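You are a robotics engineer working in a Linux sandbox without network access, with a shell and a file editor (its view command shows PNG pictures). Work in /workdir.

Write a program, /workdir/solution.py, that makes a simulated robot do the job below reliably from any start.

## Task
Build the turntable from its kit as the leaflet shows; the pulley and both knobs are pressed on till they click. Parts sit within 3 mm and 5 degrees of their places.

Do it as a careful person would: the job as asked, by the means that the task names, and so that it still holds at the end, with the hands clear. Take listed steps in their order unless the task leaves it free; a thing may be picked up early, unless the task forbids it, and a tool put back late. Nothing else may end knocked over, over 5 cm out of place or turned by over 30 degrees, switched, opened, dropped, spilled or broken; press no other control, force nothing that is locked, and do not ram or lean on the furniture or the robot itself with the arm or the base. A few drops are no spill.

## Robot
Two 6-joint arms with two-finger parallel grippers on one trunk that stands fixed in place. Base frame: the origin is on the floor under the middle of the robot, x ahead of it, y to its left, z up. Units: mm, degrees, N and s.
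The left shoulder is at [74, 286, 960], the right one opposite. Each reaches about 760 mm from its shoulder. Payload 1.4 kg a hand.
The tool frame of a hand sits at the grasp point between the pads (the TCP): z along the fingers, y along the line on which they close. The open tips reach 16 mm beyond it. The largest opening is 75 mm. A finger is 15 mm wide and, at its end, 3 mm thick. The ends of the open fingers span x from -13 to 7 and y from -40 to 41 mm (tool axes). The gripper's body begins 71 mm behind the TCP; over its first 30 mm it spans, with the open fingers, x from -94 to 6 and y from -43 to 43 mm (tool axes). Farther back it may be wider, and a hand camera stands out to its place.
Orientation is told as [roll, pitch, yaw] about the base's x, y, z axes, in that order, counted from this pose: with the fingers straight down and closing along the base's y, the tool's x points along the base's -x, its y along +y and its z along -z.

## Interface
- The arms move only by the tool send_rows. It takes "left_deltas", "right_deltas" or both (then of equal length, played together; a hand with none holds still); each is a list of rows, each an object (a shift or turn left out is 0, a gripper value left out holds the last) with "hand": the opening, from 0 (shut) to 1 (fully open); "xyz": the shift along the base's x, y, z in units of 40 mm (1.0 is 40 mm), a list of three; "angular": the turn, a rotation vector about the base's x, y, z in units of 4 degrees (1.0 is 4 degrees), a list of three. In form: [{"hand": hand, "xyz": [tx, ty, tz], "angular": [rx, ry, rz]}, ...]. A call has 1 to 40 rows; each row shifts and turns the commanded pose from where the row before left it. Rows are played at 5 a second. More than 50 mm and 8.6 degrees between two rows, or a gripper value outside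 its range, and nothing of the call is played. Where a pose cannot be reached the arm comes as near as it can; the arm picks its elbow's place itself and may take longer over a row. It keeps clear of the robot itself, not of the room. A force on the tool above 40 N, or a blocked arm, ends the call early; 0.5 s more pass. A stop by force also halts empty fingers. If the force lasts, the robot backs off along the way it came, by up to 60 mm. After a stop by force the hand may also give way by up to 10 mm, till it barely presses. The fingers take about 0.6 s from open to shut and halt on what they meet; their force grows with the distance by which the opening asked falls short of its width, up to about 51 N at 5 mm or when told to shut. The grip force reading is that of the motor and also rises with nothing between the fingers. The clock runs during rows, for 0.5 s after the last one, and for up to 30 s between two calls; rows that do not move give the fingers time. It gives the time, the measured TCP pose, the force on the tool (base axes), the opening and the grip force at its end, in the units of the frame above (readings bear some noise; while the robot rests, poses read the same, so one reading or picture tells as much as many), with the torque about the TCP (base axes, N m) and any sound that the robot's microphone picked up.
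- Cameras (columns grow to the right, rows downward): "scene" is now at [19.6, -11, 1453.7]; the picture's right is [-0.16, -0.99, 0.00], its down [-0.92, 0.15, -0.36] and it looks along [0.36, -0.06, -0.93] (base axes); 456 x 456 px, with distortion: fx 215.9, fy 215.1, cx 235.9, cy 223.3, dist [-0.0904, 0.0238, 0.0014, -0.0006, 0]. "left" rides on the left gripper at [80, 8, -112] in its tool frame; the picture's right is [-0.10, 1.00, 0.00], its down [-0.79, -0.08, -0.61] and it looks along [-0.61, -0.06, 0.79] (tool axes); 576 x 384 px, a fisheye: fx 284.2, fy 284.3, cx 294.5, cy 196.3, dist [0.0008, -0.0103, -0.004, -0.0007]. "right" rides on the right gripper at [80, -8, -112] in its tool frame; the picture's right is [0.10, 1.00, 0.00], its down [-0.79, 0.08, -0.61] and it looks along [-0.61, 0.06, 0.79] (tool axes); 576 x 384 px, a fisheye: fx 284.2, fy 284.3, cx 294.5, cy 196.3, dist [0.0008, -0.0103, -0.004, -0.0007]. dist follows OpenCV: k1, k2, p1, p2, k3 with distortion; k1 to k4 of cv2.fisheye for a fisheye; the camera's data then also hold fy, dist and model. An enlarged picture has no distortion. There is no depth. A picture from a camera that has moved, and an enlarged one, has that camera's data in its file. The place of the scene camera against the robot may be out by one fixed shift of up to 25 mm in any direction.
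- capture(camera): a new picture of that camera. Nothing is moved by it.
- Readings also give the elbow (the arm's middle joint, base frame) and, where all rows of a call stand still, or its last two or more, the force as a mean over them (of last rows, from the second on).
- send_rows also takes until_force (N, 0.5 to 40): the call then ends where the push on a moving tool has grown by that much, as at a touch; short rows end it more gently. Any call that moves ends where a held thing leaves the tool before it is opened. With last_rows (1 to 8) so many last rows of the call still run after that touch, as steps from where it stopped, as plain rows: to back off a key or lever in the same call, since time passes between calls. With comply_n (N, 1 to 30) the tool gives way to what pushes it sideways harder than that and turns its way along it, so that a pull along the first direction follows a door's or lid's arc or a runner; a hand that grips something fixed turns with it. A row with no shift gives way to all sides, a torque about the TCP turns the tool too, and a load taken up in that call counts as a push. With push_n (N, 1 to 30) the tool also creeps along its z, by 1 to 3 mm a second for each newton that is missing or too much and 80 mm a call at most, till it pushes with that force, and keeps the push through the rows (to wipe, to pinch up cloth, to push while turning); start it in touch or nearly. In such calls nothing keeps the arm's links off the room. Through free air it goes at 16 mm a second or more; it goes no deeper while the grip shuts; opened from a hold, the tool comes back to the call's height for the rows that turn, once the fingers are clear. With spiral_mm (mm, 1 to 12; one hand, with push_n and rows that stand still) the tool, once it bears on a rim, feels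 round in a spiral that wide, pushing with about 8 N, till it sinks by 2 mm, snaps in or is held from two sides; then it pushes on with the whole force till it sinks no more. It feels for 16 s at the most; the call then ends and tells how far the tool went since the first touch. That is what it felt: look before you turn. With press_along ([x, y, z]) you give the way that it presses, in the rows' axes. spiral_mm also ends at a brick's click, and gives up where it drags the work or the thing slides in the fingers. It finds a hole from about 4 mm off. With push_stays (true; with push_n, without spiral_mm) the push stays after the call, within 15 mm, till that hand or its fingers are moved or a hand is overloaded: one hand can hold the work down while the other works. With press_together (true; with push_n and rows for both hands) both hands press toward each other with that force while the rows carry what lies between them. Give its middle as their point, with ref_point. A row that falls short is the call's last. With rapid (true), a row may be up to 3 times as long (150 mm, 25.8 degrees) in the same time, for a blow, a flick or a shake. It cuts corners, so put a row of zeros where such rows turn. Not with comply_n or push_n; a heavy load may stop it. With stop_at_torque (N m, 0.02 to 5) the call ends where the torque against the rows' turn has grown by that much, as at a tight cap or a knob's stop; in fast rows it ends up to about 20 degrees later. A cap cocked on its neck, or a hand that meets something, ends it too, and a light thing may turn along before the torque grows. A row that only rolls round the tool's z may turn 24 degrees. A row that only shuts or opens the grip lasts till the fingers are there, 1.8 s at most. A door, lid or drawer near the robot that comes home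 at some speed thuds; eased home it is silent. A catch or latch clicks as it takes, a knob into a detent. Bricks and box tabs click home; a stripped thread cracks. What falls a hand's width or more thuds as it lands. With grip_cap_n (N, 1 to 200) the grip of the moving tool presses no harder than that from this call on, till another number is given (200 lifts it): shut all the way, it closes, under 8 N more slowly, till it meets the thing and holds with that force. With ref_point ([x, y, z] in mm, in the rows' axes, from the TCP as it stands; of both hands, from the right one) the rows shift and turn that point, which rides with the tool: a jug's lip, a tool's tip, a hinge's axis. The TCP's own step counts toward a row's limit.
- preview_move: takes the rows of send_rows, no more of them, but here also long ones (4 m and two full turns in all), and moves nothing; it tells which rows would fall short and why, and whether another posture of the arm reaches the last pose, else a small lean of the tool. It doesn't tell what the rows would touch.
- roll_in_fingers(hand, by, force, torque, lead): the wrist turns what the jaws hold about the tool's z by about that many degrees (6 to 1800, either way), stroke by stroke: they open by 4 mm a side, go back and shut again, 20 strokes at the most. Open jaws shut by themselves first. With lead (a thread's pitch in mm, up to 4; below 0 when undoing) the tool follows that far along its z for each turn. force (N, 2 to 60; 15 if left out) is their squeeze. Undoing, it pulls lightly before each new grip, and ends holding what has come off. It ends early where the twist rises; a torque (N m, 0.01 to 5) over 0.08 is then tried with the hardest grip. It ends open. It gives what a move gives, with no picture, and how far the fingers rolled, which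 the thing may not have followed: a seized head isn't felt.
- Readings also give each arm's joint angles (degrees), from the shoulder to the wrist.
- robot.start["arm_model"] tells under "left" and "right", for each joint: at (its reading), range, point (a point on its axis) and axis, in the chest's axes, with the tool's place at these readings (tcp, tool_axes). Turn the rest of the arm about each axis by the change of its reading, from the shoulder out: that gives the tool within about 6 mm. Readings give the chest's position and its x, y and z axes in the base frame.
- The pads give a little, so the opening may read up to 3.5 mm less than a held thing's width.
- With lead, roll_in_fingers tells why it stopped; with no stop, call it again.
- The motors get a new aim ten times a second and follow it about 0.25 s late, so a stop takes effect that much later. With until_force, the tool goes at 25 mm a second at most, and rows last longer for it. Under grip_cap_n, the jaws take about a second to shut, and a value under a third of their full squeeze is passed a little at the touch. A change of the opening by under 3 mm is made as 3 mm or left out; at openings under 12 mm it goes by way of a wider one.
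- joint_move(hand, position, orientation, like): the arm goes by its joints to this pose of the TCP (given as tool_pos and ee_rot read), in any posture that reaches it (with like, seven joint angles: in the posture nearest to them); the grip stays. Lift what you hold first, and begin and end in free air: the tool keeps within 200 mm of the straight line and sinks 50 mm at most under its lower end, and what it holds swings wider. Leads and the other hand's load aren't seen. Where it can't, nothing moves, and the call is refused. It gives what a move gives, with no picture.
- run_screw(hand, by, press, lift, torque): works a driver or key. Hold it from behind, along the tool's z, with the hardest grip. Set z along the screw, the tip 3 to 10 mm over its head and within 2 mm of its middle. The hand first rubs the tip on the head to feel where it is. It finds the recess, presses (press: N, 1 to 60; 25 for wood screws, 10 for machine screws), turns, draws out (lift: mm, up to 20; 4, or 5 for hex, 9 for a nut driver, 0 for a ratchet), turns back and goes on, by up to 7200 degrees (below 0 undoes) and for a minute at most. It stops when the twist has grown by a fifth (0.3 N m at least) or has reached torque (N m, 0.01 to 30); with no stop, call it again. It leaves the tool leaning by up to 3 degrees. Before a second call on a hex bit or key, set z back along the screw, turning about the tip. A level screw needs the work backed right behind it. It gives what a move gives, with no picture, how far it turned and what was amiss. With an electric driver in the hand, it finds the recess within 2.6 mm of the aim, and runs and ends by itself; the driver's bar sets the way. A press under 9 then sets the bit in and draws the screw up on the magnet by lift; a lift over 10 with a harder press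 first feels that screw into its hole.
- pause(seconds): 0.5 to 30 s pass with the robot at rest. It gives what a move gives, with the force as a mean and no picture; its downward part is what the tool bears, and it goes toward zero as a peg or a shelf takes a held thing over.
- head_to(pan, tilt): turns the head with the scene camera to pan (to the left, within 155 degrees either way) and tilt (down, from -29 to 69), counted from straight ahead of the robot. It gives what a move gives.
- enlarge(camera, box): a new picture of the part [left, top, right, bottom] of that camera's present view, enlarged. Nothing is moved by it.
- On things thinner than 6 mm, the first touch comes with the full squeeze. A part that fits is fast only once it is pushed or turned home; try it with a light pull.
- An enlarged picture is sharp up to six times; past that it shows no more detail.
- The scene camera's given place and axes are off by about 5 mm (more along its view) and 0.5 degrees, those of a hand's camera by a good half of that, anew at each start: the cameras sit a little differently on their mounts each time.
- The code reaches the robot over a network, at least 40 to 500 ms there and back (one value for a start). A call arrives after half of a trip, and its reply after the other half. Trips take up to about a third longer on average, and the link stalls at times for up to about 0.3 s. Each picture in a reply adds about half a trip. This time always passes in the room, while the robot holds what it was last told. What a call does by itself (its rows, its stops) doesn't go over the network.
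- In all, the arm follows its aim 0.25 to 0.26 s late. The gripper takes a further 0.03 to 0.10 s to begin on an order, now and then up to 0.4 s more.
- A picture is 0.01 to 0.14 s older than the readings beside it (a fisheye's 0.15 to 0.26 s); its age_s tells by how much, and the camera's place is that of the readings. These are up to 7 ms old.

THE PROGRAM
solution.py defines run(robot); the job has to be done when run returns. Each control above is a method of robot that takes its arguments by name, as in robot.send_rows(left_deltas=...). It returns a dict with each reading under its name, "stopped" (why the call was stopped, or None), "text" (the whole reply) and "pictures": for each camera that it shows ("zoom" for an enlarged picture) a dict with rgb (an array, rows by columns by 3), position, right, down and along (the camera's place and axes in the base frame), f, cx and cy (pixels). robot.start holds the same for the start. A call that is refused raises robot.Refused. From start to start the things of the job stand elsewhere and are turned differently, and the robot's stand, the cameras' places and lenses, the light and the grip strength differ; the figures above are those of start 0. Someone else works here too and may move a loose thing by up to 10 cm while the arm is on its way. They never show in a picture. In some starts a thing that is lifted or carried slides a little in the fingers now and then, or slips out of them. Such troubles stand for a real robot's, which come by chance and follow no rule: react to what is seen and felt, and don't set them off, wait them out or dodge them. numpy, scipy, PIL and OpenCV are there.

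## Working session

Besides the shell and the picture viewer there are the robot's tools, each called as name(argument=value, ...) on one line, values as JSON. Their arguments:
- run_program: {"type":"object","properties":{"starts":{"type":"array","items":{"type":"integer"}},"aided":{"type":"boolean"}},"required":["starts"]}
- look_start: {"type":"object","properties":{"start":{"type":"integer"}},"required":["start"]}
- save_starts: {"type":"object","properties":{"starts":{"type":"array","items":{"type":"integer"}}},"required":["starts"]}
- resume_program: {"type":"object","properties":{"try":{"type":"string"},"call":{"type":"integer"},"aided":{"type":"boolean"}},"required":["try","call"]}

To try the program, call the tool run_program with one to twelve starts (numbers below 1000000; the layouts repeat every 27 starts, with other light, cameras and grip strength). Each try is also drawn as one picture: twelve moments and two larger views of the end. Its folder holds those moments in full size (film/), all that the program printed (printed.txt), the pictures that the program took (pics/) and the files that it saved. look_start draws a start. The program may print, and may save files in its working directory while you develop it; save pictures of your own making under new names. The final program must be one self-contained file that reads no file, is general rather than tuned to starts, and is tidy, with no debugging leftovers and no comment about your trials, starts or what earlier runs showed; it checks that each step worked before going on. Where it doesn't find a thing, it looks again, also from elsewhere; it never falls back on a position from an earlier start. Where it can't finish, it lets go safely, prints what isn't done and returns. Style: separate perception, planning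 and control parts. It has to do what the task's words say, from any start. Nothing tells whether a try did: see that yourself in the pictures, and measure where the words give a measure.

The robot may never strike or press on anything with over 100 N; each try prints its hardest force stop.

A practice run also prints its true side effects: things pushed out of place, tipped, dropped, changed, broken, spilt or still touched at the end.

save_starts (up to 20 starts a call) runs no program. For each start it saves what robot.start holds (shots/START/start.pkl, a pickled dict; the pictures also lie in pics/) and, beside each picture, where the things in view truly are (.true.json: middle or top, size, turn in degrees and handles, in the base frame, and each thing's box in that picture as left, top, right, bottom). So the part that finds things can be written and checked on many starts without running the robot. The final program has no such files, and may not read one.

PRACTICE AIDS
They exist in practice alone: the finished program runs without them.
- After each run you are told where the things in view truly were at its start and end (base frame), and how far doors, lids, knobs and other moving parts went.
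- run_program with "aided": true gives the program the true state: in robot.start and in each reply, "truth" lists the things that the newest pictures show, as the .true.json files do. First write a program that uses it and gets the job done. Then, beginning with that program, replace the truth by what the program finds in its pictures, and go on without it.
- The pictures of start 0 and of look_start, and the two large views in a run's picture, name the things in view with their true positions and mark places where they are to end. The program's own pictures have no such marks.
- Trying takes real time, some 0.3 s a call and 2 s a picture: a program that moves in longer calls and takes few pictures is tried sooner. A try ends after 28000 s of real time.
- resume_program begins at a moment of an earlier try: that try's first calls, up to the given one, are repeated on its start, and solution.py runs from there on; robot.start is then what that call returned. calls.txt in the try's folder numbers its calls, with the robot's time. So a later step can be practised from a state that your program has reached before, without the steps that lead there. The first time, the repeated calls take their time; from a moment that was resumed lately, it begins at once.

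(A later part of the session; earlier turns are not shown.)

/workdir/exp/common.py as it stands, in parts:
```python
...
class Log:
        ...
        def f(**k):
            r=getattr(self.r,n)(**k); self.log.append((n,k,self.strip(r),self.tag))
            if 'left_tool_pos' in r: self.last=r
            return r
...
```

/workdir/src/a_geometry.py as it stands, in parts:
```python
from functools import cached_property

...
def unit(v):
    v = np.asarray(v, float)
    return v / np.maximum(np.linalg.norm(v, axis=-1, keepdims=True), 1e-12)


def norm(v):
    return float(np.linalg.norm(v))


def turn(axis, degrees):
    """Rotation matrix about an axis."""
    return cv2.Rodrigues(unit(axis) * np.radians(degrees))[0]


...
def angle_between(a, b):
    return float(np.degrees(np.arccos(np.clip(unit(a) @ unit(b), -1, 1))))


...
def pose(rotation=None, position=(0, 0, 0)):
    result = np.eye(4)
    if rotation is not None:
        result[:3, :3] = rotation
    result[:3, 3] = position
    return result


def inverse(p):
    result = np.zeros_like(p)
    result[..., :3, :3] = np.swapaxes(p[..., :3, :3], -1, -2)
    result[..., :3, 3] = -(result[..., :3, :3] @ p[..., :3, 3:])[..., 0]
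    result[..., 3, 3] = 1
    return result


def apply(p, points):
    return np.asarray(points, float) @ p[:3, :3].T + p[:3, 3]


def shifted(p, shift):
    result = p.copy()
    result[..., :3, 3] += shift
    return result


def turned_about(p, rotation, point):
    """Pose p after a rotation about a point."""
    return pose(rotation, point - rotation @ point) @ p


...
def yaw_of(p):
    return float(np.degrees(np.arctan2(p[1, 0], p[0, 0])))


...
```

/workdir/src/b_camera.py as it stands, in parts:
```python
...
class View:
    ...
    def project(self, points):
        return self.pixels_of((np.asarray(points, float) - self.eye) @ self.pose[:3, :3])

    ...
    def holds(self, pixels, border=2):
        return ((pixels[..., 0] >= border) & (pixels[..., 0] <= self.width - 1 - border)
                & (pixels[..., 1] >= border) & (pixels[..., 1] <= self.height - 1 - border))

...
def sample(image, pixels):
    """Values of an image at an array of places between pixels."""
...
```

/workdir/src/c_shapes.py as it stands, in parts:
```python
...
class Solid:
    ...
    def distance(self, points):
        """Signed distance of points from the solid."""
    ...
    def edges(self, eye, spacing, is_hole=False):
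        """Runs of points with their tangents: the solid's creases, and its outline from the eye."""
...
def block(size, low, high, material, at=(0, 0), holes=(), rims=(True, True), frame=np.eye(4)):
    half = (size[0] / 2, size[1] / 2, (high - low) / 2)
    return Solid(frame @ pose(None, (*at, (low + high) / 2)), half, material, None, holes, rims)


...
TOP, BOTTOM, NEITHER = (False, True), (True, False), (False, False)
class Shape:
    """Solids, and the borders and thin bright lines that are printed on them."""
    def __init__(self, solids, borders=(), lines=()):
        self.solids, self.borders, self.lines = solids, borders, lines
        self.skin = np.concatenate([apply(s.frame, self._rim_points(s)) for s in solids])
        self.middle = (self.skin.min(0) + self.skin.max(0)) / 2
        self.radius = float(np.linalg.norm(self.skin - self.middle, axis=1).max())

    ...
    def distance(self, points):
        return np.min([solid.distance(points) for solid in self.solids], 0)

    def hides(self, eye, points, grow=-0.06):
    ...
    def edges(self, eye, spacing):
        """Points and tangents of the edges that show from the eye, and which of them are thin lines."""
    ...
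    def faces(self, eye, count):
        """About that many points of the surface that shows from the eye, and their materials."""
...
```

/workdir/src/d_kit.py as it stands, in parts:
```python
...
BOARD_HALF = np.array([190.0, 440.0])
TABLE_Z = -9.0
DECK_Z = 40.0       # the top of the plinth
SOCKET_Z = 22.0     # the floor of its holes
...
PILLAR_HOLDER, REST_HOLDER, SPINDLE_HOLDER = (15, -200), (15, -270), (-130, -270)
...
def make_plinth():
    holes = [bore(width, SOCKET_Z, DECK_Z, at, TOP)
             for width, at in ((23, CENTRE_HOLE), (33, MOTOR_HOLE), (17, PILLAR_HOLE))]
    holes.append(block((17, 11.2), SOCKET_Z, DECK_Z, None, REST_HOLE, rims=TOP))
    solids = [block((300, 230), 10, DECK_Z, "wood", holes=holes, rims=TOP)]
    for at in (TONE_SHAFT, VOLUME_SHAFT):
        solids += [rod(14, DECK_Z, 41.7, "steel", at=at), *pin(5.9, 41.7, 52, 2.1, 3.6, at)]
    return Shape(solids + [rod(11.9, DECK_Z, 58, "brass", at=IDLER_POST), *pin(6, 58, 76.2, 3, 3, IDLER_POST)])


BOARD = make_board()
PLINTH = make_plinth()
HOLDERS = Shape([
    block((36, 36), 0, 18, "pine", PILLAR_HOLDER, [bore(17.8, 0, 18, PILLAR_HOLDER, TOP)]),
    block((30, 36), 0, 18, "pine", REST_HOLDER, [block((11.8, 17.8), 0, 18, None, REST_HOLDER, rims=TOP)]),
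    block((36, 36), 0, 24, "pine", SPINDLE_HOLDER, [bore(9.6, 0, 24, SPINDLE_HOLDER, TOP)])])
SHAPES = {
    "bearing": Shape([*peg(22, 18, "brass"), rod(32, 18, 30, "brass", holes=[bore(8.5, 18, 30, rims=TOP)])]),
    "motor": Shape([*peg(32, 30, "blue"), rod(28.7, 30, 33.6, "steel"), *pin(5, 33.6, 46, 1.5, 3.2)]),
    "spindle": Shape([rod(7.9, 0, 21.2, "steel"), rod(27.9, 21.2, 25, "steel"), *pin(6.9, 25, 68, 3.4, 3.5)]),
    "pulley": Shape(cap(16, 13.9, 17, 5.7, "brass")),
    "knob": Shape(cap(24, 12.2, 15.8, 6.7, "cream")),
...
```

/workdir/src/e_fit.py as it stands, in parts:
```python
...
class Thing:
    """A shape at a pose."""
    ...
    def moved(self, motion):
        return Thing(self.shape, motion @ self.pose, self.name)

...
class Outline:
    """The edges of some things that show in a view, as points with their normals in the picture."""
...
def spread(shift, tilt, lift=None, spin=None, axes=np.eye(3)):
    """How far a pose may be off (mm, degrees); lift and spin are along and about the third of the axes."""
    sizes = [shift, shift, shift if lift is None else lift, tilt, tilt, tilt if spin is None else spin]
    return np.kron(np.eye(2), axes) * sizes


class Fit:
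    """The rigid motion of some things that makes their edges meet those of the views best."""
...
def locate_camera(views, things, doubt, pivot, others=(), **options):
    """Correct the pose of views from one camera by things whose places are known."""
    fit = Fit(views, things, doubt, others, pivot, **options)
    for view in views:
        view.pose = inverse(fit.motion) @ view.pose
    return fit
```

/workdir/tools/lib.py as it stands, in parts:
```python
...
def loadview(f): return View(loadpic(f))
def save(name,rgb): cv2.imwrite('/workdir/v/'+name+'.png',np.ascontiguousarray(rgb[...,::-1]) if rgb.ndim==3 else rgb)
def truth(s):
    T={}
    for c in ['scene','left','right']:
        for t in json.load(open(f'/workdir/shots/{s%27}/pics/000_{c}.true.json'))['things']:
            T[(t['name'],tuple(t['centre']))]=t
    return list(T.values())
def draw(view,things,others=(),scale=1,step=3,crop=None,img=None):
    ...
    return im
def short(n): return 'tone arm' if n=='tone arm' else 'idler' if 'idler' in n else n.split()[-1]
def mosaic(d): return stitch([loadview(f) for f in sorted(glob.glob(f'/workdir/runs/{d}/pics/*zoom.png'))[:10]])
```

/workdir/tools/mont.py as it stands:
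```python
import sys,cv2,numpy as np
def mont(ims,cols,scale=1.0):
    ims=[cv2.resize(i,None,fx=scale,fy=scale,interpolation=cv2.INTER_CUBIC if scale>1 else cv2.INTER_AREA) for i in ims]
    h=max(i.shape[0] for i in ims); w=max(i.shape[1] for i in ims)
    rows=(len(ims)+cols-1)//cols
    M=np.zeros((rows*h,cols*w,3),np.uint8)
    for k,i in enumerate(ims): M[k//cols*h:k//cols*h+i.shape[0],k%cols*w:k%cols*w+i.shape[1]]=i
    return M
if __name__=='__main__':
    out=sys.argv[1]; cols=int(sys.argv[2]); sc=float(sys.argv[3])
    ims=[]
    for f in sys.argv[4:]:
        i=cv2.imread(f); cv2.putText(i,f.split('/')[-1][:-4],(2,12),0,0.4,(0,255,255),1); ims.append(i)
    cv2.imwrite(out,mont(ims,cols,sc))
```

```bash
cd /workdir && python3 - <<'E'
p='src/d_kit.py'; s=open(p).read()
s+='''
# The foot of the leaflet, which leans behind the board, and where it is looked for.
LEAFLET = Shape([block((3, 440), 0, 300, "paper", (1.5, 0), rims=BOTTOM)])
LEAFLET_STAND = pose(turn(Y, 30), (215, -60, TABLE_Z))

# Brightness, red less green, and green less blue, in logarithms against the board's green.
COLOURS = {
    "black": ((-2.4, -0.5), (0.02, 0.18), (-0.32, -0.1)),
    "blue": ((-2.0, 0.2), (-0.6, -0.03), (-0.8, -0.32)),
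    "brass": ((-1.6, 0.9), (0.08, 0.8), (0.42, 1.2)),
    "cork": ((-0.5, 0.7), (0.18, 0.42), (0.08, 0.33)),
    "cream": ((0.05, 1.2), (0.03, 0.17), (-0.26, -0.02)),
    "green": ((-1.8, 0.6), (-0.7, -0.22), (0.05, 0.45)),
    "grey": ((-0.9, 0.9), (0.02, 0.12), (-0.3, -0.14)),
    "red": ((-2.0, 0.6), (0.5, 1.8), (-0.35, 0.1)),
    "steel": ((-1.0, 1.2), (0.0, 0.14), (-0.33, -0.12)),
    "wood": ((-0.6, 0.5), (0.2, 0.45), (-0.14, 0.1)),
}
'''
open(p,'w').write(s)
E
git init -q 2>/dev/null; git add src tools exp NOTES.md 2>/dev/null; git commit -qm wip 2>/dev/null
cat > src/g_find.py <<'E'


# ============================================================================
# Perception: finding the board, the plinth and the parts
# ============================================================================

BOARD_HEIGHT = 759.0
TABLE_AREA = np.array([[-230.0, -500.0], [310.0, 500.0]])
FIXTURES = [Thing(BOARD, np.eye(4), "board"), Thing(HOLDERS, np.eye(4), "holders")]
TABLE = Thing(Shape([block((2000, 2000), TABLE_Z - 300, TABLE_Z, None), block(2 * BOARD_HALF, -300, 0, None)]),
              np.eye(4), "table")


def lattice(low, high, step, height=0.0):
    xs, ys = (np.arange(a, b + 1e-6, step) for a, b in zip(low, high))
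    return np.stack(np.meshgrid(xs, ys, [height], indexing="ij"), -1)[:, :, 0]


def find_board(view):
    """Set the view's pose in the world by the green board; returns how well its edges fit."""
    step = 5.0
    view.pose = view.told
    grid = lattice((-50, -1000), (1150, 1000), step, BOARD_HEIGHT)
    pixels = view.project(grid)
    red, green, blue = np.moveaxis(sample(view.tone, pixels), -1, 0)
    greenness = np.clip((green - red + 0.25) / 0.2, 0, 1) * (green > blue + 0.05) * view.holds(pixels)
    window = lattice((-350, -520), (350, 520), step)
    best = (-np.inf, None)
    for yaw in range(-15, 16, 3):
        out = (np.abs(window @ turn(Z, yaw))[..., :2] - BOARD_HALF).max(-1)
        kernel = ((out > -40) & (out < -6)).astype(np.float32) - ((out > -6) & (out < 25))
        merit = cv2.filter2D(greenness.astype(np.float32), -1, kernel, borderType=cv2.BORDER_CONSTANT)
        if merit.max() > best[0]:
            best = (merit.max(), pose(turn(Z, yaw), grid.reshape(-1, 3)[merit.argmax()]))
    view.pose = inverse(best[1]) @ view.told
    return locate_camera([view], FIXTURES[:1], spread(6, 0.5, 12, 2), np.zeros(3), step=3, tries=4000).score


def resting(shape, rotation, level=0.0):
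    """The pose of a shape that is turned so, has its middle over the origin and touches that level."""
    middle = rotation @ shape.middle
    return pose(rotation, (-middle[0], -middle[1], level - (shape.skin @ rotation[2]).min()))


def standing_poses(kind):
    if kind == "plinth":
        return [pose(turn(Z, yaw)) for yaw in range(0, 180, 3)]
    yaws = {"platter": range(0, 90, 5), "rest": range(0, 180, 15), "tone arm": range(0, 360, 4)}.get(kind, [0])
    return [resting(SHAPES[kind], turn(Z, yaw)) for yaw in yaws]


def fallen_poses(kind):
    """Poses in which a part leans on the board's edge, lies or stands on its head."""
    if kind in ("platter", "mat"):
        return [resting(SHAPES[kind], turn(Z, yaw) @ turn(Y, 8), TABLE_Z) for yaw in range(0, 360, 40)]
    if kind == "tone arm":
        tips = [turn(Y, roll) for roll in (-90, 60, 160)]
    elif kind == "rest":
        tips = [turn(X, 90), turn(Y, 90)]
    else:
        tips = [turn(Y, tilt) for tilt in ((65, 105) if kind == "spindle" else (90,))]
    rotations = [turn(Z, yaw) @ tip for tip in tips for yaw in range(0, 360, 8 if SHAPES[kind].radius > 30 else 18)]
    poses = [resting(SHAPES[kind], rotation) for rotation in rotations]
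    if SHAPES[kind].radius < 30:
        poses += [resting(SHAPES[kind], turn(Z, yaw) @ turn(Y, tilt), TABLE_Z)
                  for tilt in (20, 35) for yaw in range(0, 360, 45)]
        poses.append(resting(SHAPES[kind], turn(X, 180)))
    return poses


def pose_doubt(thing, shift, tilt):
    """How far a thing may be off; round things need no turn about their axis."""
    is_round = thing.name not in ("platter", "rest", "tone arm", "plinth")
    return spread(shift, tilt, spin=0 if is_round else tilt, axes=thing.pose[:3, :3])


def upended(thing):
    return thing.moved(turned_about(np.eye(4), turn(thing.pose[:3, 0], 180), thing.middle))


def gap_under(thing, supports):
    points = apply(thing.pose, thing.shape.skin)
    return min(support.distance(points).min() for support in supports)


def overlap(a, b):
    """How deep two things would stand in each other."""
    if norm(a.middle - b.middle) > a.shape.radius + b.shape.radius:
        return 0.0
    depths = [-second.distance(apply(first.pose, first.shape.core)).min() for first, second in ((a, b), (b, a))]
    return max(depths)


class Search:
    """Looks for things all over a view whose pose is known."""

    def __init__(self, view, area=TABLE_AREA):
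        self.view, self.area = view, area
        self.free = np.ones((view.height, view.width), np.uint8)
        self._layers = {}
        xx, xy, yy = np.moveaxis(view.steps, -1, 0)
        self.edges = []
        for angle in np.arange(8) * np.pi / 8:
            c, s = np.float32([np.cos(angle), np.sin(angle)])
            across = xx * (c * c) + xy * (2 * c * s) + yy * (s * s)
            power = np.maximum(across - 4 * (xx + yy - across), 0)
            self.edges.append((255 * power / (power + 1.5)).astype(np.uint8))
        pixels = view.project(lattice(20 - BOARD_HALF, BOARD_HALF - 20, 10))
        board = sample(view.tone, pixels[view.holds(pixels)]) if view.holds(pixels).any() else view.tone[0]
        greenness = board[:, 1] - board[:, 0]
        tone = view.tone - np.median(board[greenness > np.percentile(greenness, 90) - 0.1], 0)
        shades = (tone.mean(2), tone[..., 0] - tone[..., 1], tone[..., 1] - tone[..., 2])
        self.colours = {}
        for material, ranges in COLOURS.items():
            out = sum((np.clip(shade, *limits) - shade) ** 2 / np.float32(soft ** 2)
                      for shade, limits, soft in zip(shades, ranges, (0.3, 0.06, 0.08)))
            self.colours[material] = (255 * np.exp(-out)).astype(np.uint8)

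    def explain(self, thing):
        """Leave the part of the picture that a known thing takes up out of further scans."""
        for solid in thing.shape.solids:
            corners = self.view.project(apply(thing.pose @ solid.frame, Shape.rim_points(solid)))
            if not any(hole.half[0] > 30 for hole in solid.holes):
                hull = cv2.convexHull(np.rint(np.clip(corners, -9999, 9999)).astype(np.int32))
                cv2.polylines(self.free, [hull], True, 0, 3)
                if solid.half[0] < 60:
                    cv2.fillConvexPoly(self.free, hull, 0)
        self._layers = {}

    def layers(self, reach):
        """For each direction, how near an edge is, less what is common round there; then the colours."""
        if reach not in self._layers:
            disc = cv2.getStructuringElement(cv2.MORPH_ELLIPSE, (2 * reach + 1,) * 2)
            near = [cv2.blur(cv2.dilate(edge * self.free, disc), (reach | 1,) * 2) for edge in self.edges]
            near = [cv2.addWeighted(n, 1, cv2.blur(n, (12 * reach + 1,) * 2), -0.8, 0) for n in near]
            self._layers[reach] = np.array(near + [colour * self.free for colour in self.colours.values()])
        return self._layers[reach]

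    def scan(self, shape, poses, count):
        """The places where the shape, shifted about in one of the poses, matches best."""
        view, found = self.view, []
        slack = max(1.8, 0.04 * shape.radius)
        size = min(50 * slack, 0.3 * view.eye[2])
        shifts = lattice((-size / 2,) * 2, (size / 2,) * 2, 1.2 * slack).reshape(-1, 3)
        layers = self.layers(int(np.ceil(0.7 * slack * view.focal[0] / view.eye[2])))
        for centre in lattice(self.area[0] + size / 2, self.area[1] + size / 2, size).reshape(-1, 3):
            if not view.holds(view.project(centre + shifts[::37])).any():
                continue
            for where in poses:
                where = shifted(where, centre)
                points, layer, weights = self._pattern(shape, where)
                pixels = view.project(points)
                slopes = np.stack([view.project(points + axis) - pixels for axis in (X, Y)])
                column, row = (np.clip(np.float32(shifts[:, :2]) @ np.float32(slopes[..., k])
                                       + np.float32(pixels[:, k] + 0.5), 0, limit - 1).astype(np.int32)
                               for k, limit in enumerate((view.width, view.height)))
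                merits = layers.take((layer * view.height + row) * view.width + column) @ weights
                for _ in range(2):
                    best = merits.argmax()
                    found.append((merits[best], shifted(where, shifts[best])))
                    merits[np.abs(shifts - shifts[best]).max(1) < 8 * slack] = 0
        kept = []
        for _, where in sorted(found, key=lambda entry: -entry[0])[:40 * count]:
            if sum(norm(apply(where, shape.middle) - apply(k, shape.middle)) < 8 * slack for k in kept) < 1 + count // 5:
                kept.append(where)
        return kept[:count]

    def _pattern(self, shape, where):
        """Points to look at, the layer to look in for each, and their weights."""
        eye = apply(inverse(where), self.view.eye)
        points, tangents, _ = shape.edges(eye, max(3.0, shape.radius / 12))
        points, tangents = apply(where, points), tangents @ where[:3, :3].T
        runs = self.view.project(points + 0.05 * tangents) - self.view.project(points)
        layer = np.rint(np.arctan2(runs[:, 0], -runs[:, 1]) * 8 / np.pi) % 8
        inner, materials = shape.faces(eye, 16)
        layer = np.concatenate([layer, [8 + list(COLOURS).index(material) for material in materials]])
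        weights = np.concatenate([np.full(len(points), 0.75 / len(points)), np.full(len(inner), 0.25 / 16)])
        return np.concatenate([points, apply(where, inner)]), layer.astype(np.int32), weights.astype(np.float32)

    def likeness(self, thing, others):
        """How well the colours in the picture suit the thing, from 0 to 1."""
        points, materials = thing.shape.faces(apply(inverse(thing.pose), self.view.eye), 120)
        points, materials = apply(thing.pose, points), np.array(materials)
        shown = ~np.any([other.hides(self.view.eye, points, 0) for other in others], 0)
        return np.mean([sample(self.colours[m], self.view.project(points[shown & (materials == m)])).mean() / 255
                        for m in set(materials[shown])] or [0])

    def land(self, thing, supports):
        """Move a thing along the line of sight till it rests on something."""
        ray = unit(thing.middle - self.view.eye)
        thing = thing.moved(pose(None, ray * (110 - thing.middle[2]) / ray[2]))
        start = thing
        for support in (supports, supports[:1]):
            thing = start
            for _ in range(12):
                thing = thing.moved(pose(None, ray * gap_under(thing, support)))
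            under = thing.middle * (1, 1, 0) + Z * apply(thing.pose, thing.shape.skin)[:, 2].min()
            if min(s.distance(under) for s in support) < 3:
                break
        return thing

    def weigh(self, thing, known):
        """Fit a guess closely; returns its merit and the thing."""
        supports = [TABLE] + [k for k in known if k.name in ("plinth", "mat", "platter")]
        for shift, tilt in ((1.5, 100 / thing.shape.radius), (0.7, 50 / thing.shape.radius)):
            if thing.name == "plinth":
                doubt = spread(3 * shift, 0, 0, shift)
            else:
                thing = self.land(thing, supports)
                doubt = pose_doubt(thing, shift * max(1, thing.shape.radius / 50), tilt)
                ray = unit(thing.middle - self.view.eye)
                doubt[:3] -= np.outer(ray, ray) @ doubt[:3]
            fit = Fit([self.view], [thing], doubt, known, tries=500, step=2.5)
            thing = thing.moved(fit.motion)
        if fit.count < 0.4 * len(Outline(self.view, [thing], step=2.5).points) or fit.count < 15:
            return 0.0, thing
        return fit.score * (0.7 + 0.3 * min(1, self.likeness(thing, known) / 0.6)), thing

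    def plinth(self):
        guesses = [Thing(PLINTH, where @ pose(turn(Z, yaw)), "plinth")
                   for where in self.scan(PLINTH, standing_poses("plinth"), 2) for yaw in (0, 180)]
        merit, thing = max((self.weigh(guess, FIXTURES) for guess in guesses), key=lambda entry: entry[0])
        print("   plinth", round(merit, 2))  # DEV
        return thing if merit > 0.35 else None

    def parts(self, kinds, known):
        """As many as can be found of the listed parts, standing ones first."""
        known, wanted, found, weighed = list(known), list(kinds), [], []
        for poses, count, enough in ((standing_poses, 3, 0.62), (fallen_poses, 12, 0.45)):
            for thing in known[1:]:
                self.explain(thing)
            for kind in sorted(set(wanted)):
                guesses = self.scan(SHAPES[kind], poses(kind), count + wanted.count(kind) - 1)
                weighed += [self.weigh(Thing(SHAPES[kind], where, kind), known) for where in guesses]
            self.weighed = weighed  # DEV
            for merit, thing in sorted(weighed, key=lambda entry: -entry[0] - 0.001 * entry[1].shape.radius):
                if merit > enough and thing.name in wanted and all(overlap(thing, k) < 2.5 for k in known[2:]):
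                    wanted.remove(thing.name)
                    thing.merit = merit  # DEV
                    known.append(thing)
                    found.append(thing)
        return found
E
python3 - <<'E'
p='/workdir/src/c_shapes.py'; s=open(p).read()
s=s.replace('_rim_points','rim_points')
s=s.replace('''        self.middle = (self.skin''','''        self.core = np.concatenate([apply(s.frame, np.multiply(self.rim_points(s), share))
                                    for s in solids for share in (0.1, 0.7)])
        self.middle = (self.skin''')
open(p,'w').write(s)
E
cat > tools/det.py <<'E'
import sys; sys.path.insert(0,'/workdir/tools')
from lib import *
def detect(d,quiet=False):
    s=int(d.split('start')[1]); t0=time.time()
    w=loadview(sorted(glob.glob(f'/workdir/runs/{d}/pics/*scene.png'))[FIRST]); sb=find_board(w)
    v=mosaic(d); v.pose=w.pose
    locate_camera([v],FIXTURES,spread(4,0.5,8),np.zeros(3),step=10,tries=4000); f=locate_camera([v],FIXTURES,spread(2,0.3),np.zeros(3),step=6)
    S=Search(v); pl=S.plinth(); t1=time.time()
    F=S.parts(list(SHAPES)+['knob'],FIXTURES+[pl]); t2=time.time()
    B=np.array([t for t in truth(s) if 'board' in t['name']][0]['centre'],float); B[2]=759
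    print(d,'board %.2f %.2f'%(sb,f.score),(v.told@inverse(v.pose))[:3,3]-B,'times %.1f %.1f'%(t1-t0,t2-t1))
    out=[]
    for t in truth(s):
        n=short(t['name'])
        if n not in SHAPES: continue
        c=np.array(t['centre'])-B; m=[x for x in F if x.name==n]; x=min(m,key=lambda x:norm(x.middle-c)) if m else None
        allc=[np.array(u['centre'])-B for u in truth(s) if short(u['name'])==n]
        wrong=max([a for a,y in S.weighed if y.name==n and min(norm(y.middle-k) for k in allc)>15]+[0])
        if x is None: out.append(f'{n} MISSING(%.2f)'%max([a for a,y in S.weighed if y.name==n and norm(y.middle-c)<15]+[0])); continue
        tl=angle_between(x.pose[:3,2],Z)
        out.append(f"{n} {x.merit:.2f}/{wrong:.2f}"+(f" d={norm(x.middle-c):.0f}" if norm(x.middle-c)>2 else '')+(f" t={tl:.0f}/{t['tilt']:.0f}" if t['tilt']>3 or tl>3 else ''))
    print('   ',', '.join(out))
    return v,pl,F,B
FIRST=-1
if __name__=='__main__':
    for d in sys.argv[1:]:
        v,pl,F,B=detect(d); save('det',draw(v,[pl]+F,FIXTURES))
        pickle.dump(([(t.name,t.pose) for t in [pl]+F],B),open('/workdir/layouts/%d.pkl'%(int(d.split('start')[1])%27),'wb'))
E
mkdir -p layouts; ls runs/006_start13/pics | head -5; python3 tools/det.py 006_start13 006_start21
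```

```text
000_left.json
000_left.png
000_right.json
000_right.png
000_scene.json
   plinth 0.17Traceback (most recent call last):
  File "/workdir/tools/det.py", line 27, in <module>
    v,pl,F,B=detect(d); save('det',draw(v,[pl]+F,FIXTURES))
             ~~~~~~^^^
  File "/workdir/tools/det.py", line 9, in detect
    F=S.parts(list(SHAPES)+['knob'],FIXTURES+[pl]); t2=time.time()
  File "/workdir/src/g_find.py", line 231, in parts
    self.explain(thing)
    ~~~~~~~~~~~~^^^^^^^
  File "/workdir/src/g_find.py", line 121, in explain
    for solid in thing.shape.solids:
                 ^^^^^^^^^^^
AttributeError: 'NoneType' object has no attribute 'shape'
```

```bash
cd /workdir && cat > /tmp/a.py <<'E'
import sys; sys.path.insert(0,'tools')
from lib import *
ims=[]
for s in (13,21,7):
    w=loadview(sorted(glob.glob(f'/workdir/runs/006_start{s}/pics/*scene.png'))[-1]); sb=find_board(w); print(sb,(w.told@inverse(w.pose))[:3,3],yaw_of(w.told@inverse(w.pose)))
    ims.append(draw(w,FIXTURES[:1],scale=2,crop=150))
save('m',mont(ims,3))
E
python3 /tmp/a.py
```

```text
0.4211706631763286 [444.66  -4.44 756.79] -0.13923318137257293
0.292801379265355 [475.44   5.52 773.25] -0.23435451508599855
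0.35050296941472175 [541.64 -83.48 757.38] -0.5182366742407132
```

View /workdir/v/m.png

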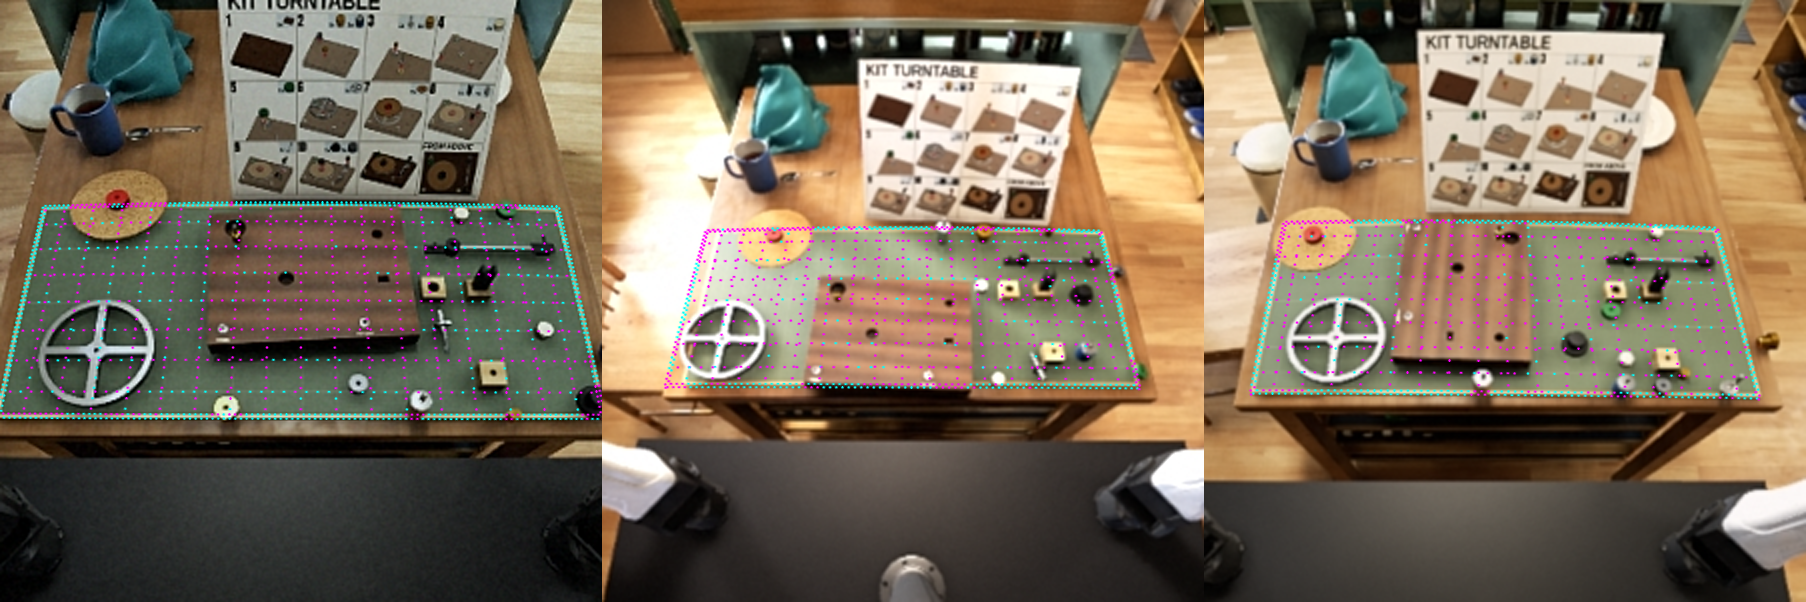

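```bash
cd /workdir && cat > /tmp/a.py <<'E'
import sys; sys.path.insert(0,'tools')
from lib import *
d='006_start13'
w=loadview(sorted(glob.glob(f'/workdir/runs/{d}/pics/*scene.png'))[-1]); sb=find_board(w)
v=mosaic(d); v.pose=w.pose
f=locate_camera([v],FIXTURES,spread(4,0.5,8),np.zeros(3),step=10,tries=4000); print(f.score); f=locate_camera([v],FIXTURES,spread(2,0.3),np.zeros(3),step=6); print(f.score,v.eye)
t=time.time(); S=Search(v); print(time.time()-t)
G=S.scan(PLINTH,standing_poses('plinth'),3); print(time.time()-t)
for g in G: print(g[:3,3],yaw_of(g),S.weigh(Thing(PLINTH,g,'plinth'),FIXTURES)[0])
E
python3 /tmp/a.py
```

```text
0.6654173178940312
0.6647862500166927 [-421.05    8.9   698.52]
0.34066295623779297
3.971491575241089
[136.13  -7.21   0.  ] 93.0 0.16707772956654124
[  7.19 -44.05   0.  ] 9.0 0.07294782103079428
[ 90.08 -87.81   0.  ] 66.0 0.08114608831826144
```

```bash
cd /workdir && cat >> /tmp/a.py <<'E'
L=list(S._layers.values())[0]; L3=S.layers(3)
save('m',mont([np.dstack([x]*3) for x in (L[0],L[4],L[-1],L3[4])],2,0.5))
E
python3 /tmp/a.py >/dev/null
```

```text
(no output)
```

View /workdir/v/m.png

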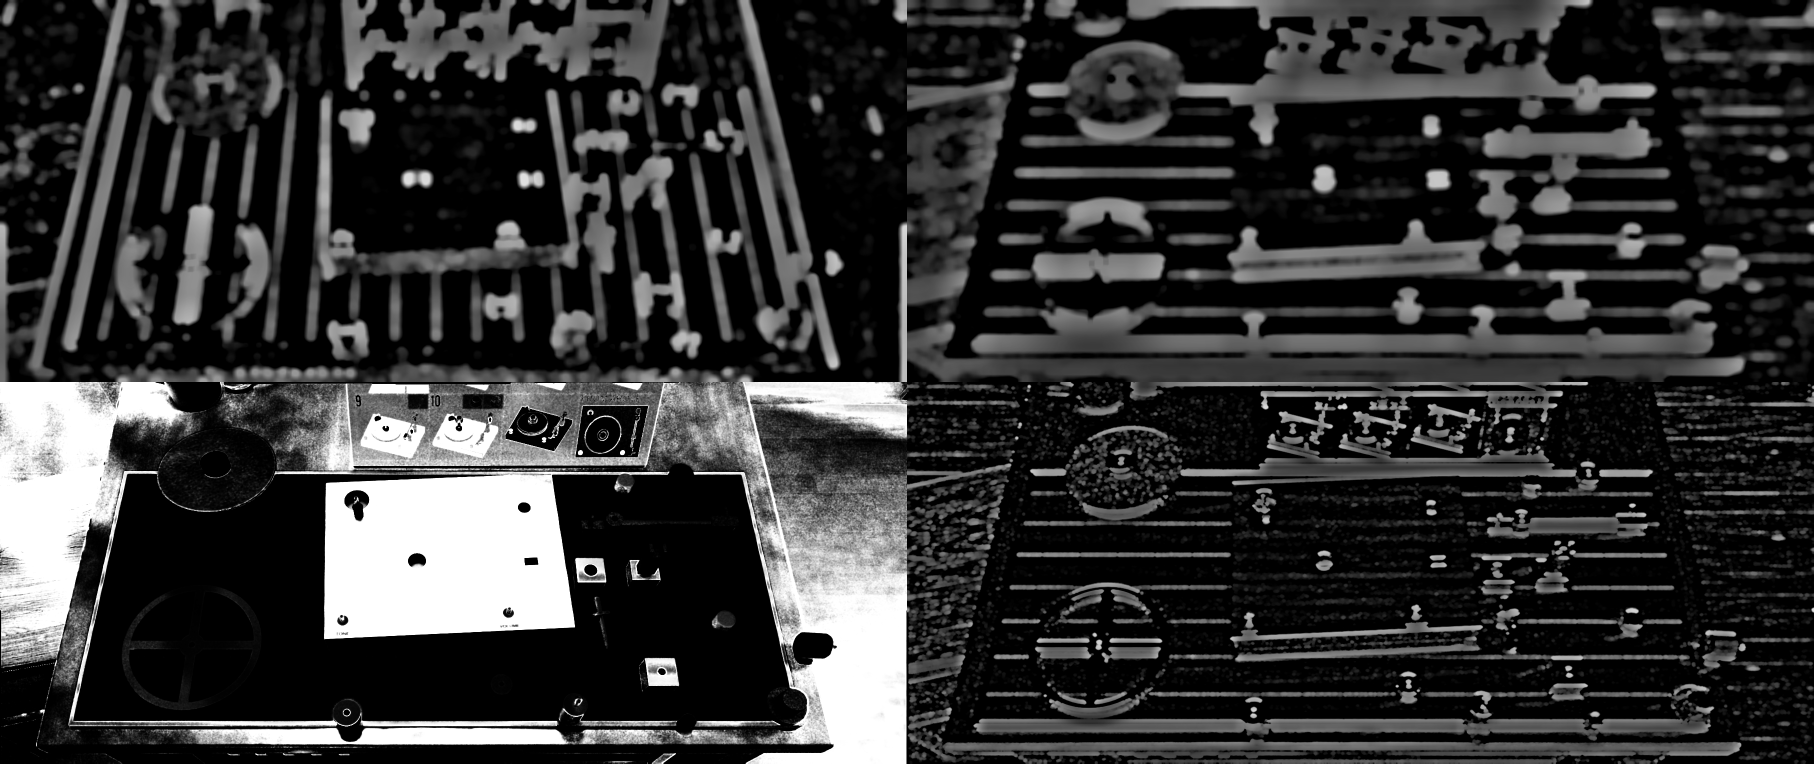

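```bash
cd /workdir && python3 - <<'E'
p='src/g_find.py'; s=open(p).read()
s=s.replace('''        guesses = [Thing(PLINTH, where @ pose(turn(Z, yaw)), "plinth")
                   for where in self.scan(PLINTH, standing_poses("plinth"), 2) for yaw in (0, 180)]''','''        deck = Shape([block(DECK_SIZE, 10, DECK_Z, "wood", rims=TOP)])
        guesses = [Thing(PLINTH, where @ pose(turn(Z, yaw)), "plinth")
                   for where in self.scan(deck, standing_poses("plinth"), 3) for yaw in (0, 180)]''')
open(p,'w').write(s)
p='src/d_kit.py'; s=open(p).read()
s=s.replace('block((300, 230), 10','block(DECK_SIZE, 10').replace('DECK_Z = 40.0 ','DECK_SIZE = (300, 230)\nDECK_Z = 40.0 ')
open(p,'w').write(s)
E
(python3 tools/det.py 006_start13 006_start21 006_start1 006_start3 > /tmp/o1 2>&1 &  python3 tools/det.py 006_start7 006_start10 006_start18 006_start20 > /tmp/o2 2>&1; wait); cat /tmp/o1 /tmp/o2
```

```text
   plinth 0.85
006_start13 board 0.42 0.66 [ 8.94 -5.9  -2.44] times 3.8 124.5
    bearing 0.60/0.38, spindle 0.56/0.66 t=105/104, platter 0.83/0.20, mat 0.84/0.19 t=6/6, weight 0.82/0.00, motor 0.72/0.45 t=89/90, idler 0.86/0.59, pillar 0.77/0.30, rest MISSING(0.00), tone arm 0.72/0.32, ring 0.83/0.62, pulley 0.72/0.32, knob 0.77/0.65, knob 0.75/0.65
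   plinth 0.36
006_start21 board 0.29 0.32 [-4.44  1.93  5.94] times 4.6 176.3
    bearing 0.66/0.38 d=8, spindle 0.50/0.50 d=361 t=6/104, platter 0.53/0.53 d=21, mat 0.70/0.11 d=15, weight 0.56/0.00 d=4 t=4/0, motor 0.57/0.39 d=4 t=178/0, idler 0.70/0.56 d=4 t=33/30, pillar 0.60/0.47 d=10 t=3/0, rest MISSING(0.00), tone arm 0.53/0.41 d=7, ring 0.80/0.80 d=360 t=39/29, knob 0.65/0.35 d=9, knob 0.65/0.35 d=11
   plinth 0.77
006_start1 board 0.36 0.64 [ -7.63  -0.36 -12.  ] times 4.8 70.3
    bearing 0.82/0.42, spindle 0.67/0.54, platter 0.78/0.12, mat 0.84/0.16, weight 0.69/0.00, motor 0.67/0.38, idler 0.77/0.50, pillar 0.69/0.26, rest MISSING(0.00), tone arm 0.65/0.35, ring 0.62/0.62 d=574 t=39/26, pulley 0.61/0.35 t=6/0, knob 0.73/0.66, knob 0.75/0.66
   plinth 0.69
006_start3 board 0.36 0.64 [  3.5    1.89 -11.01] times 2.8 60.0
    bearing 0.85/0.39, spindle 0.72/0.50, platter 0.81/0.15, mat 0.87/0.13, weight 0.73/0.02, motor 0.68/0.40, idler 0.86/0.55, pillar 0.72/0.28, rest MISSING(0.00), tone arm 0.72/0.14, ring 0.73/0.73 d=593 t=37/90, pulley 0.67/0.33, knob 0.76/0.66 t=31/32, knob 0.75/0.66
   plinth 0.64
006_start7 board 0.35 0.59 [13.25  8.85 -4.16] times 3.6 118.4
    bearing 0.66/0.39 d=3 t=76/77, spindle MISSING(0.00), platter 0.77/0.39 d=2, mat 0.84/0.01 d=2, weight 0.70/0.39, motor 0.73/0.44 d=2, idler 0.84/0.39 d=2, pillar 0.45/0.45 d=638 t=92/0, rest MISSING(0.00), tone arm 0.70/0.27 d=2, ring 0.83/0.63 d=3, pulley 0.67/0.35 d=2, knob 0.63/0.51 d=2, knob 0.74/0.51 d=3
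   plinth 0.87
006_start10 board 0.38 0.65 [ -0.54   3.51 -10.02] times 3.7 68.4
    bearing 0.84/0.41, spindle 0.68/0.31, platter 0.86/0.12, mat 0.88/0.19, weight 0.73/0.00, motor 0.70/0.40, idler 0.81/0.53, pillar 0.75/0.38 t=90/90, rest MISSING(0.00), tone arm 0.68/0.35, ring 0.80/0.50, pulley 0.63/0.28 t=9/0, knob 0.78/0.61, knob 0.67/0.61
   plinth 0.78
006_start18 board 0.32 0.64 [ 6.77  6.15 -8.74] times 5.6 85.8
    bearing 0.76/0.41, spindle 0.65/0.00 d=12, platter 0.79/0.30, mat 0.83/0.02, weight 0.69/0.00, motor 0.68/0.00, idler 0.81/0.57, pillar MISSING(0.00), rest MISSING(0.00), tone arm 0.71/0.30, ring MISSING(0.00), knob 0.71/0.00, knob 0.76/0.00
   plinth 0.8
006_start20 board 0.37 0.64 [ -4.94  -7.44 -14.95] times 3.2 67.8
    bearing 0.83/0.50, spindle 0.67/0.00, platter 0.83/0.08 d=3, mat 0.86/0.26, weight 0.70/0.43, motor 0.66/0.42, idler 0.82/0.56 t=24/23, pillar 0.74/0.33, rest 0.98/0.98 d=524 t=97/0, tone arm 0.69/0.11, ring 0.67/0.67 d=182 t=28/37, pulley 0.63/0.51 t=86/88, knob 0.80/0.26 d=2 t=21/31, knob 0.75/0.26 d=2 t=29/31
```

```bash
cd /workdir && python3 - <<'E'
p='src/g_find.py'; s=open(p).read()
a=s.index('    def _pattern'); b=s.index('    def likeness')
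s=s[:a]+'''    def _pattern(self, shape, where):
        """Points to look at, the layer to look in for each, and their weights."""
        bearing = np.rint(5 * unit((self.view.eye - where[:3, 3]) @ where[:3, :3] - shape.middle))
        points, tangents, colours = look_of(shape, tuple(bearing))
        points, count = apply(where, points), len(tangents)
        pixels, *nudged = self.view.project(points + np.array([[0 * X], [X], [Y], [Z]]))
        slopes = np.array(nudged) - pixels
        runs = np.einsum("na,ank->nk", tangents @ where[:3, :3].T, slopes[:, :count])
        layer = np.concatenate([np.rint(np.arctan2(runs[:, 0], -runs[:, 1]) * 8 / np.pi) % 8, colours + 8])
        weights = np.where(layer < 8, 0.75 / count, 0.25 / len(colours))
        return np.float32(pixels + 0.5), np.float32(slopes[:2]), np.int32(layer), np.float32(weights)

'''+s[b:]
s=s.replace('''                points, layer, weights = self._pattern(shape, where)
                pixels = view.project(points)
                slopes = np.stack([view.project(points + axis) - pixels for axis in (X, Y)])
                column, row = (np.clip(np.float32(shifts[:, :2]) @ np.float32(slopes[..., k])
                                       + np.float32(pixels[:, k] + 0.5), 0, limit - 1).astype(np.int32)
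''','''                pixels, slopes, layer, weights = self._pattern(shape, where)
                column, row = (np.int32(np.clip(shifts[:, :2] @ slopes[..., k] + pixels[:, k], 0, limit - 1))
''')
s=s.replace('''        shifts = lattice((-size / 2,) * 2, (size / 2,) * 2, 1.2 * slack).reshape(-1, 3)
''','''        cell = np.float32(lattice((-size / 2,) * 2, (size / 2,) * 2, 1.1 * slack).reshape(-1, 3))
        busy = cv2.blur((np.max(self.edges, 0) > 200) * self.free * np.float32(1), (41, 41))
''')
s=s.replace('''            if not view.holds(view.project(centre + shifts[::37])).any():
                continue
            for where in poses:
''','''            middles = view.project(centre + cell + apply(poses[0], shape.middle))
            shifts = cell[view.holds(middles) & ((sample(busy, middles) > 0.03) | (shape.radius > 120))]
            for where in poses if len(shifts) else ():
''')
s=s.replace('''class Search:
''','''@cache
def look_of(shape, bearing):
    """Edge points and then face points of a shape from far off, the edges' tangents and the faces' colours."""
    eye = shape.middle + 900 * unit(bearing)
    spacing = max(3.0, shape.radius / 16)
    points, tangents, _ = shape.edges(eye, spacing)
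    apart = np.unique(np.floor(points / (0.8 * spacing)), axis=0, return_index=True)[1]
    inner, materials = shape.faces(eye, 16)
    return np.vstack([points[apart], inner]), tangents[apart], np.array([list(COLOURS).index(m) for m in materials])


class Search:
''')
s=s.replace('''        return fit.score * (0.7 + 0.3 * min(1, self.likeness(thing, known) / 0.6)), thing''','''        own = sample(self.free, fit.outlines[0].pixels).mean()
        return fit.score * min(1, 0.5 + 0.7 * own) * min(1, 0.55 + 0.9 * self.likeness(thing, known)), thing''')
s=s.replace('''        known, wanted, found, weighed = list(known), list(kinds), [], []
''','''        known, wanted, found = list(known), list(kinds), []
        weighed = [self.weigh(guess, known) for guess in guesses]
''').replace('def parts(self, kinds, known):','def parts(self, kinds, known, guesses=()):')
s=s.replace('''                guesses = self.scan(SHAPES[kind], poses(kind), count + wanted.count(kind) - 1)
                weighed += [self.weigh(Thing(SHAPES[kind], where, kind), known) for where in guesses]''','''                places = self.scan(SHAPES[kind], poses(kind), count + wanted.count(kind) - 1)
                weighed += [self.weigh(Thing(SHAPES[kind], where, kind), known) for where in places]''')
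open(p,'w').write(s)
p='src/a_geometry.py'; s=open(p).read()
s=s.replace('import cached_property','import cache, cached_property')
open(p,'w').write(s)
p='tools/det.py'; s=open(p).read()
s=s.replace("FIXTURES+[pl]); t2","FIXTURES+[pl],[Thing(SHAPES['rest'],pose(turn(Z,90),(*REST_HOLDER,0)),'rest')]); t2").replace("save('det',","save('det'+d.split('start')[1],")
s=s.replace("""    locate_camera([v],FIXTURES,spread(4,0.5,8),np.zeros(3),step=10,tries=4000); f=""","""    for k in range(4):
        f=locate_camera([v],FIXTURES,spread(4,0.5,10),np.zeros(3),step=10,tries=6000)
        if f.score>0.55: break
    f=""")
open(p,'w').write(s)
E
export OMP_NUM_THREADS=1 OPENBLAS_NUM_THREADS=1; cat > tools/detall.sh <<'E'
export OMP_NUM_THREADS=1 OPENBLAS_NUM_THREADS=1
(python3 tools/det.py 006_start13 006_start21 006_start1 006_start3 > /tmp/o1 2>&1 &  python3 tools/det.py 006_start7 006_start10 006_start18 006_start20 > /tmp/o2 2>&1; wait); cat /tmp/o1 /tmp/o2 | grep -v '   plinth'
E
sh tools/detall.sh; python3 tools/mont.py v/m.png 2 0.53 v/det21.png v/det3.png v/det18.png v/det7.png
```

```text
006_start13 board 0.42 0.66 [ 8.94 -5.9  -2.44] times 4.8 38.5
    bearing 0.49/0.42, spindle 0.51/0.67 d=386 t=98/104, platter 0.83/0.16, mat 0.83/0.18 d=3 t=6/6, weight 0.82/0.10, motor 0.72/0.46 t=89/90, idler 0.86/0.47, pillar 0.80/0.34, rest 0.68/0.51, tone arm 0.73/0.51, ring 0.83/0.56, pulley 0.72/0.27, knob 0.77/0.66, knob 0.75/0.66
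006_start21 board 0.29 0.59 [  5.47 -11.17  -8.83] times 3.7 38.4
    bearing 0.74/0.29, spindle 0.46/0.46 d=367 t=5/104, platter 0.77/0.19, mat 0.82/0.14, weight 0.73/0.18, motor 0.74/0.46 d=9 t=180/0, idler 0.83/0.53 t=31/30, pillar 0.62/0.47, rest 0.63/0.48, tone arm 0.67/0.23, ring 0.79/0.79 d=362 t=40/29, knob 0.68/0.33, knob 0.75/0.33
006_start1 board 0.36 0.64 [ -7.63  -0.36 -12.  ] times 3.7 16.7
    bearing 0.82/0.33, spindle 0.66/0.54, platter 0.78/0.13, mat 0.84/0.15, weight 0.69/0.21, motor 0.67/0.39, idler 0.76/0.39, pillar 0.69/0.44, rest 0.65/0.38, tone arm 0.65/0.45, ring 0.75/0.61 t=26/26, pulley 0.61/0.43 t=6/0, knob 0.73/0.34, knob 0.75/0.34
006_start3 board 0.36 0.64 [  3.5    1.89 -11.01] times 2.9 14.1
    bearing 0.85/0.30, spindle 0.72/0.50, platter 0.81/0.15, mat 0.87/0.10, weight 0.73/0.16, motor 0.68/0.38, idler 0.86/0.43, pillar 0.73/0.28, rest 0.70/0.44, tone arm 0.72/0.10, ring 0.73/0.73 d=593 t=37/90, pulley 0.67/0.33, knob 0.76/0.66 t=31/32, knob 0.75/0.66
006_start7 board 0.35 0.59 [13.25  8.85 -4.16] times 4.6 18.1
    bearing 0.66/0.31 d=3 t=76/77, spindle 0.67/0.62 d=4, platter 0.77/0.16 d=2, mat 0.84/0.15 d=2, weight 0.70/0.14, motor 0.73/0.45 d=2, idler 0.84/0.31 d=2, pillar 0.71/0.52, rest 0.66/0.34 d=3, tone arm 0.70/0.18 d=2, ring 0.83/0.62 d=3, pulley 0.65/0.30 d=2 t=6/0, knob 0.63/0.52 d=2, knob 0.74/0.52 d=3
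006_start10 board 0.38 0.65 [ -0.54   3.51 -10.02] times 4.0 17.1
    bearing 0.84/0.32, spindle 0.68/0.34, platter 0.86/0.12, mat 0.88/0.16, weight 0.73/0.19, motor 0.71/0.40, idler 0.82/0.41, pillar 0.75/0.46 t=90/90, rest 0.73/0.46, tone arm 0.69/0.38, ring 0.80/0.51, pulley 0.63/0.29 t=10/0, knob 0.78/0.61, knob 0.67/0.61
006_start18 board 0.32 0.64 [ 6.77  6.15 -8.74] times 3.5 24.9
    bearing 0.76/0.32, spindle 0.65/0.39 d=12, platter 0.79/0.13, mat 0.84/0.07, weight 0.69/0.22, motor 0.68/0.30, idler 0.81/0.44, pillar 0.70/0.40 t=89/90, rest 0.64/0.41, tone arm 0.71/0.21, ring 0.65/0.64 t=179/0, knob 0.71/0.56, knob 0.76/0.56
006_start20 board 0.37 0.64 [ -4.94  -7.44 -14.95] times 3.6 17.2
    bearing 0.83/0.40, spindle 0.67/0.65, platter 0.82/0.12 d=3, mat 0.86/0.05, weight 0.70/0.16, motor 0.66/0.44, idler 0.82/0.44 t=24/23, pillar 0.77/0.36, rest 0.73/0.31, tone arm 0.69/0.27, ring 0.67/0.67 d=531 t=41/37, pulley 0.63/0.44 t=86/88, knob 0.79/0.30 d=2 t=21/31, knob 0.75/0.30 t=29/31
```

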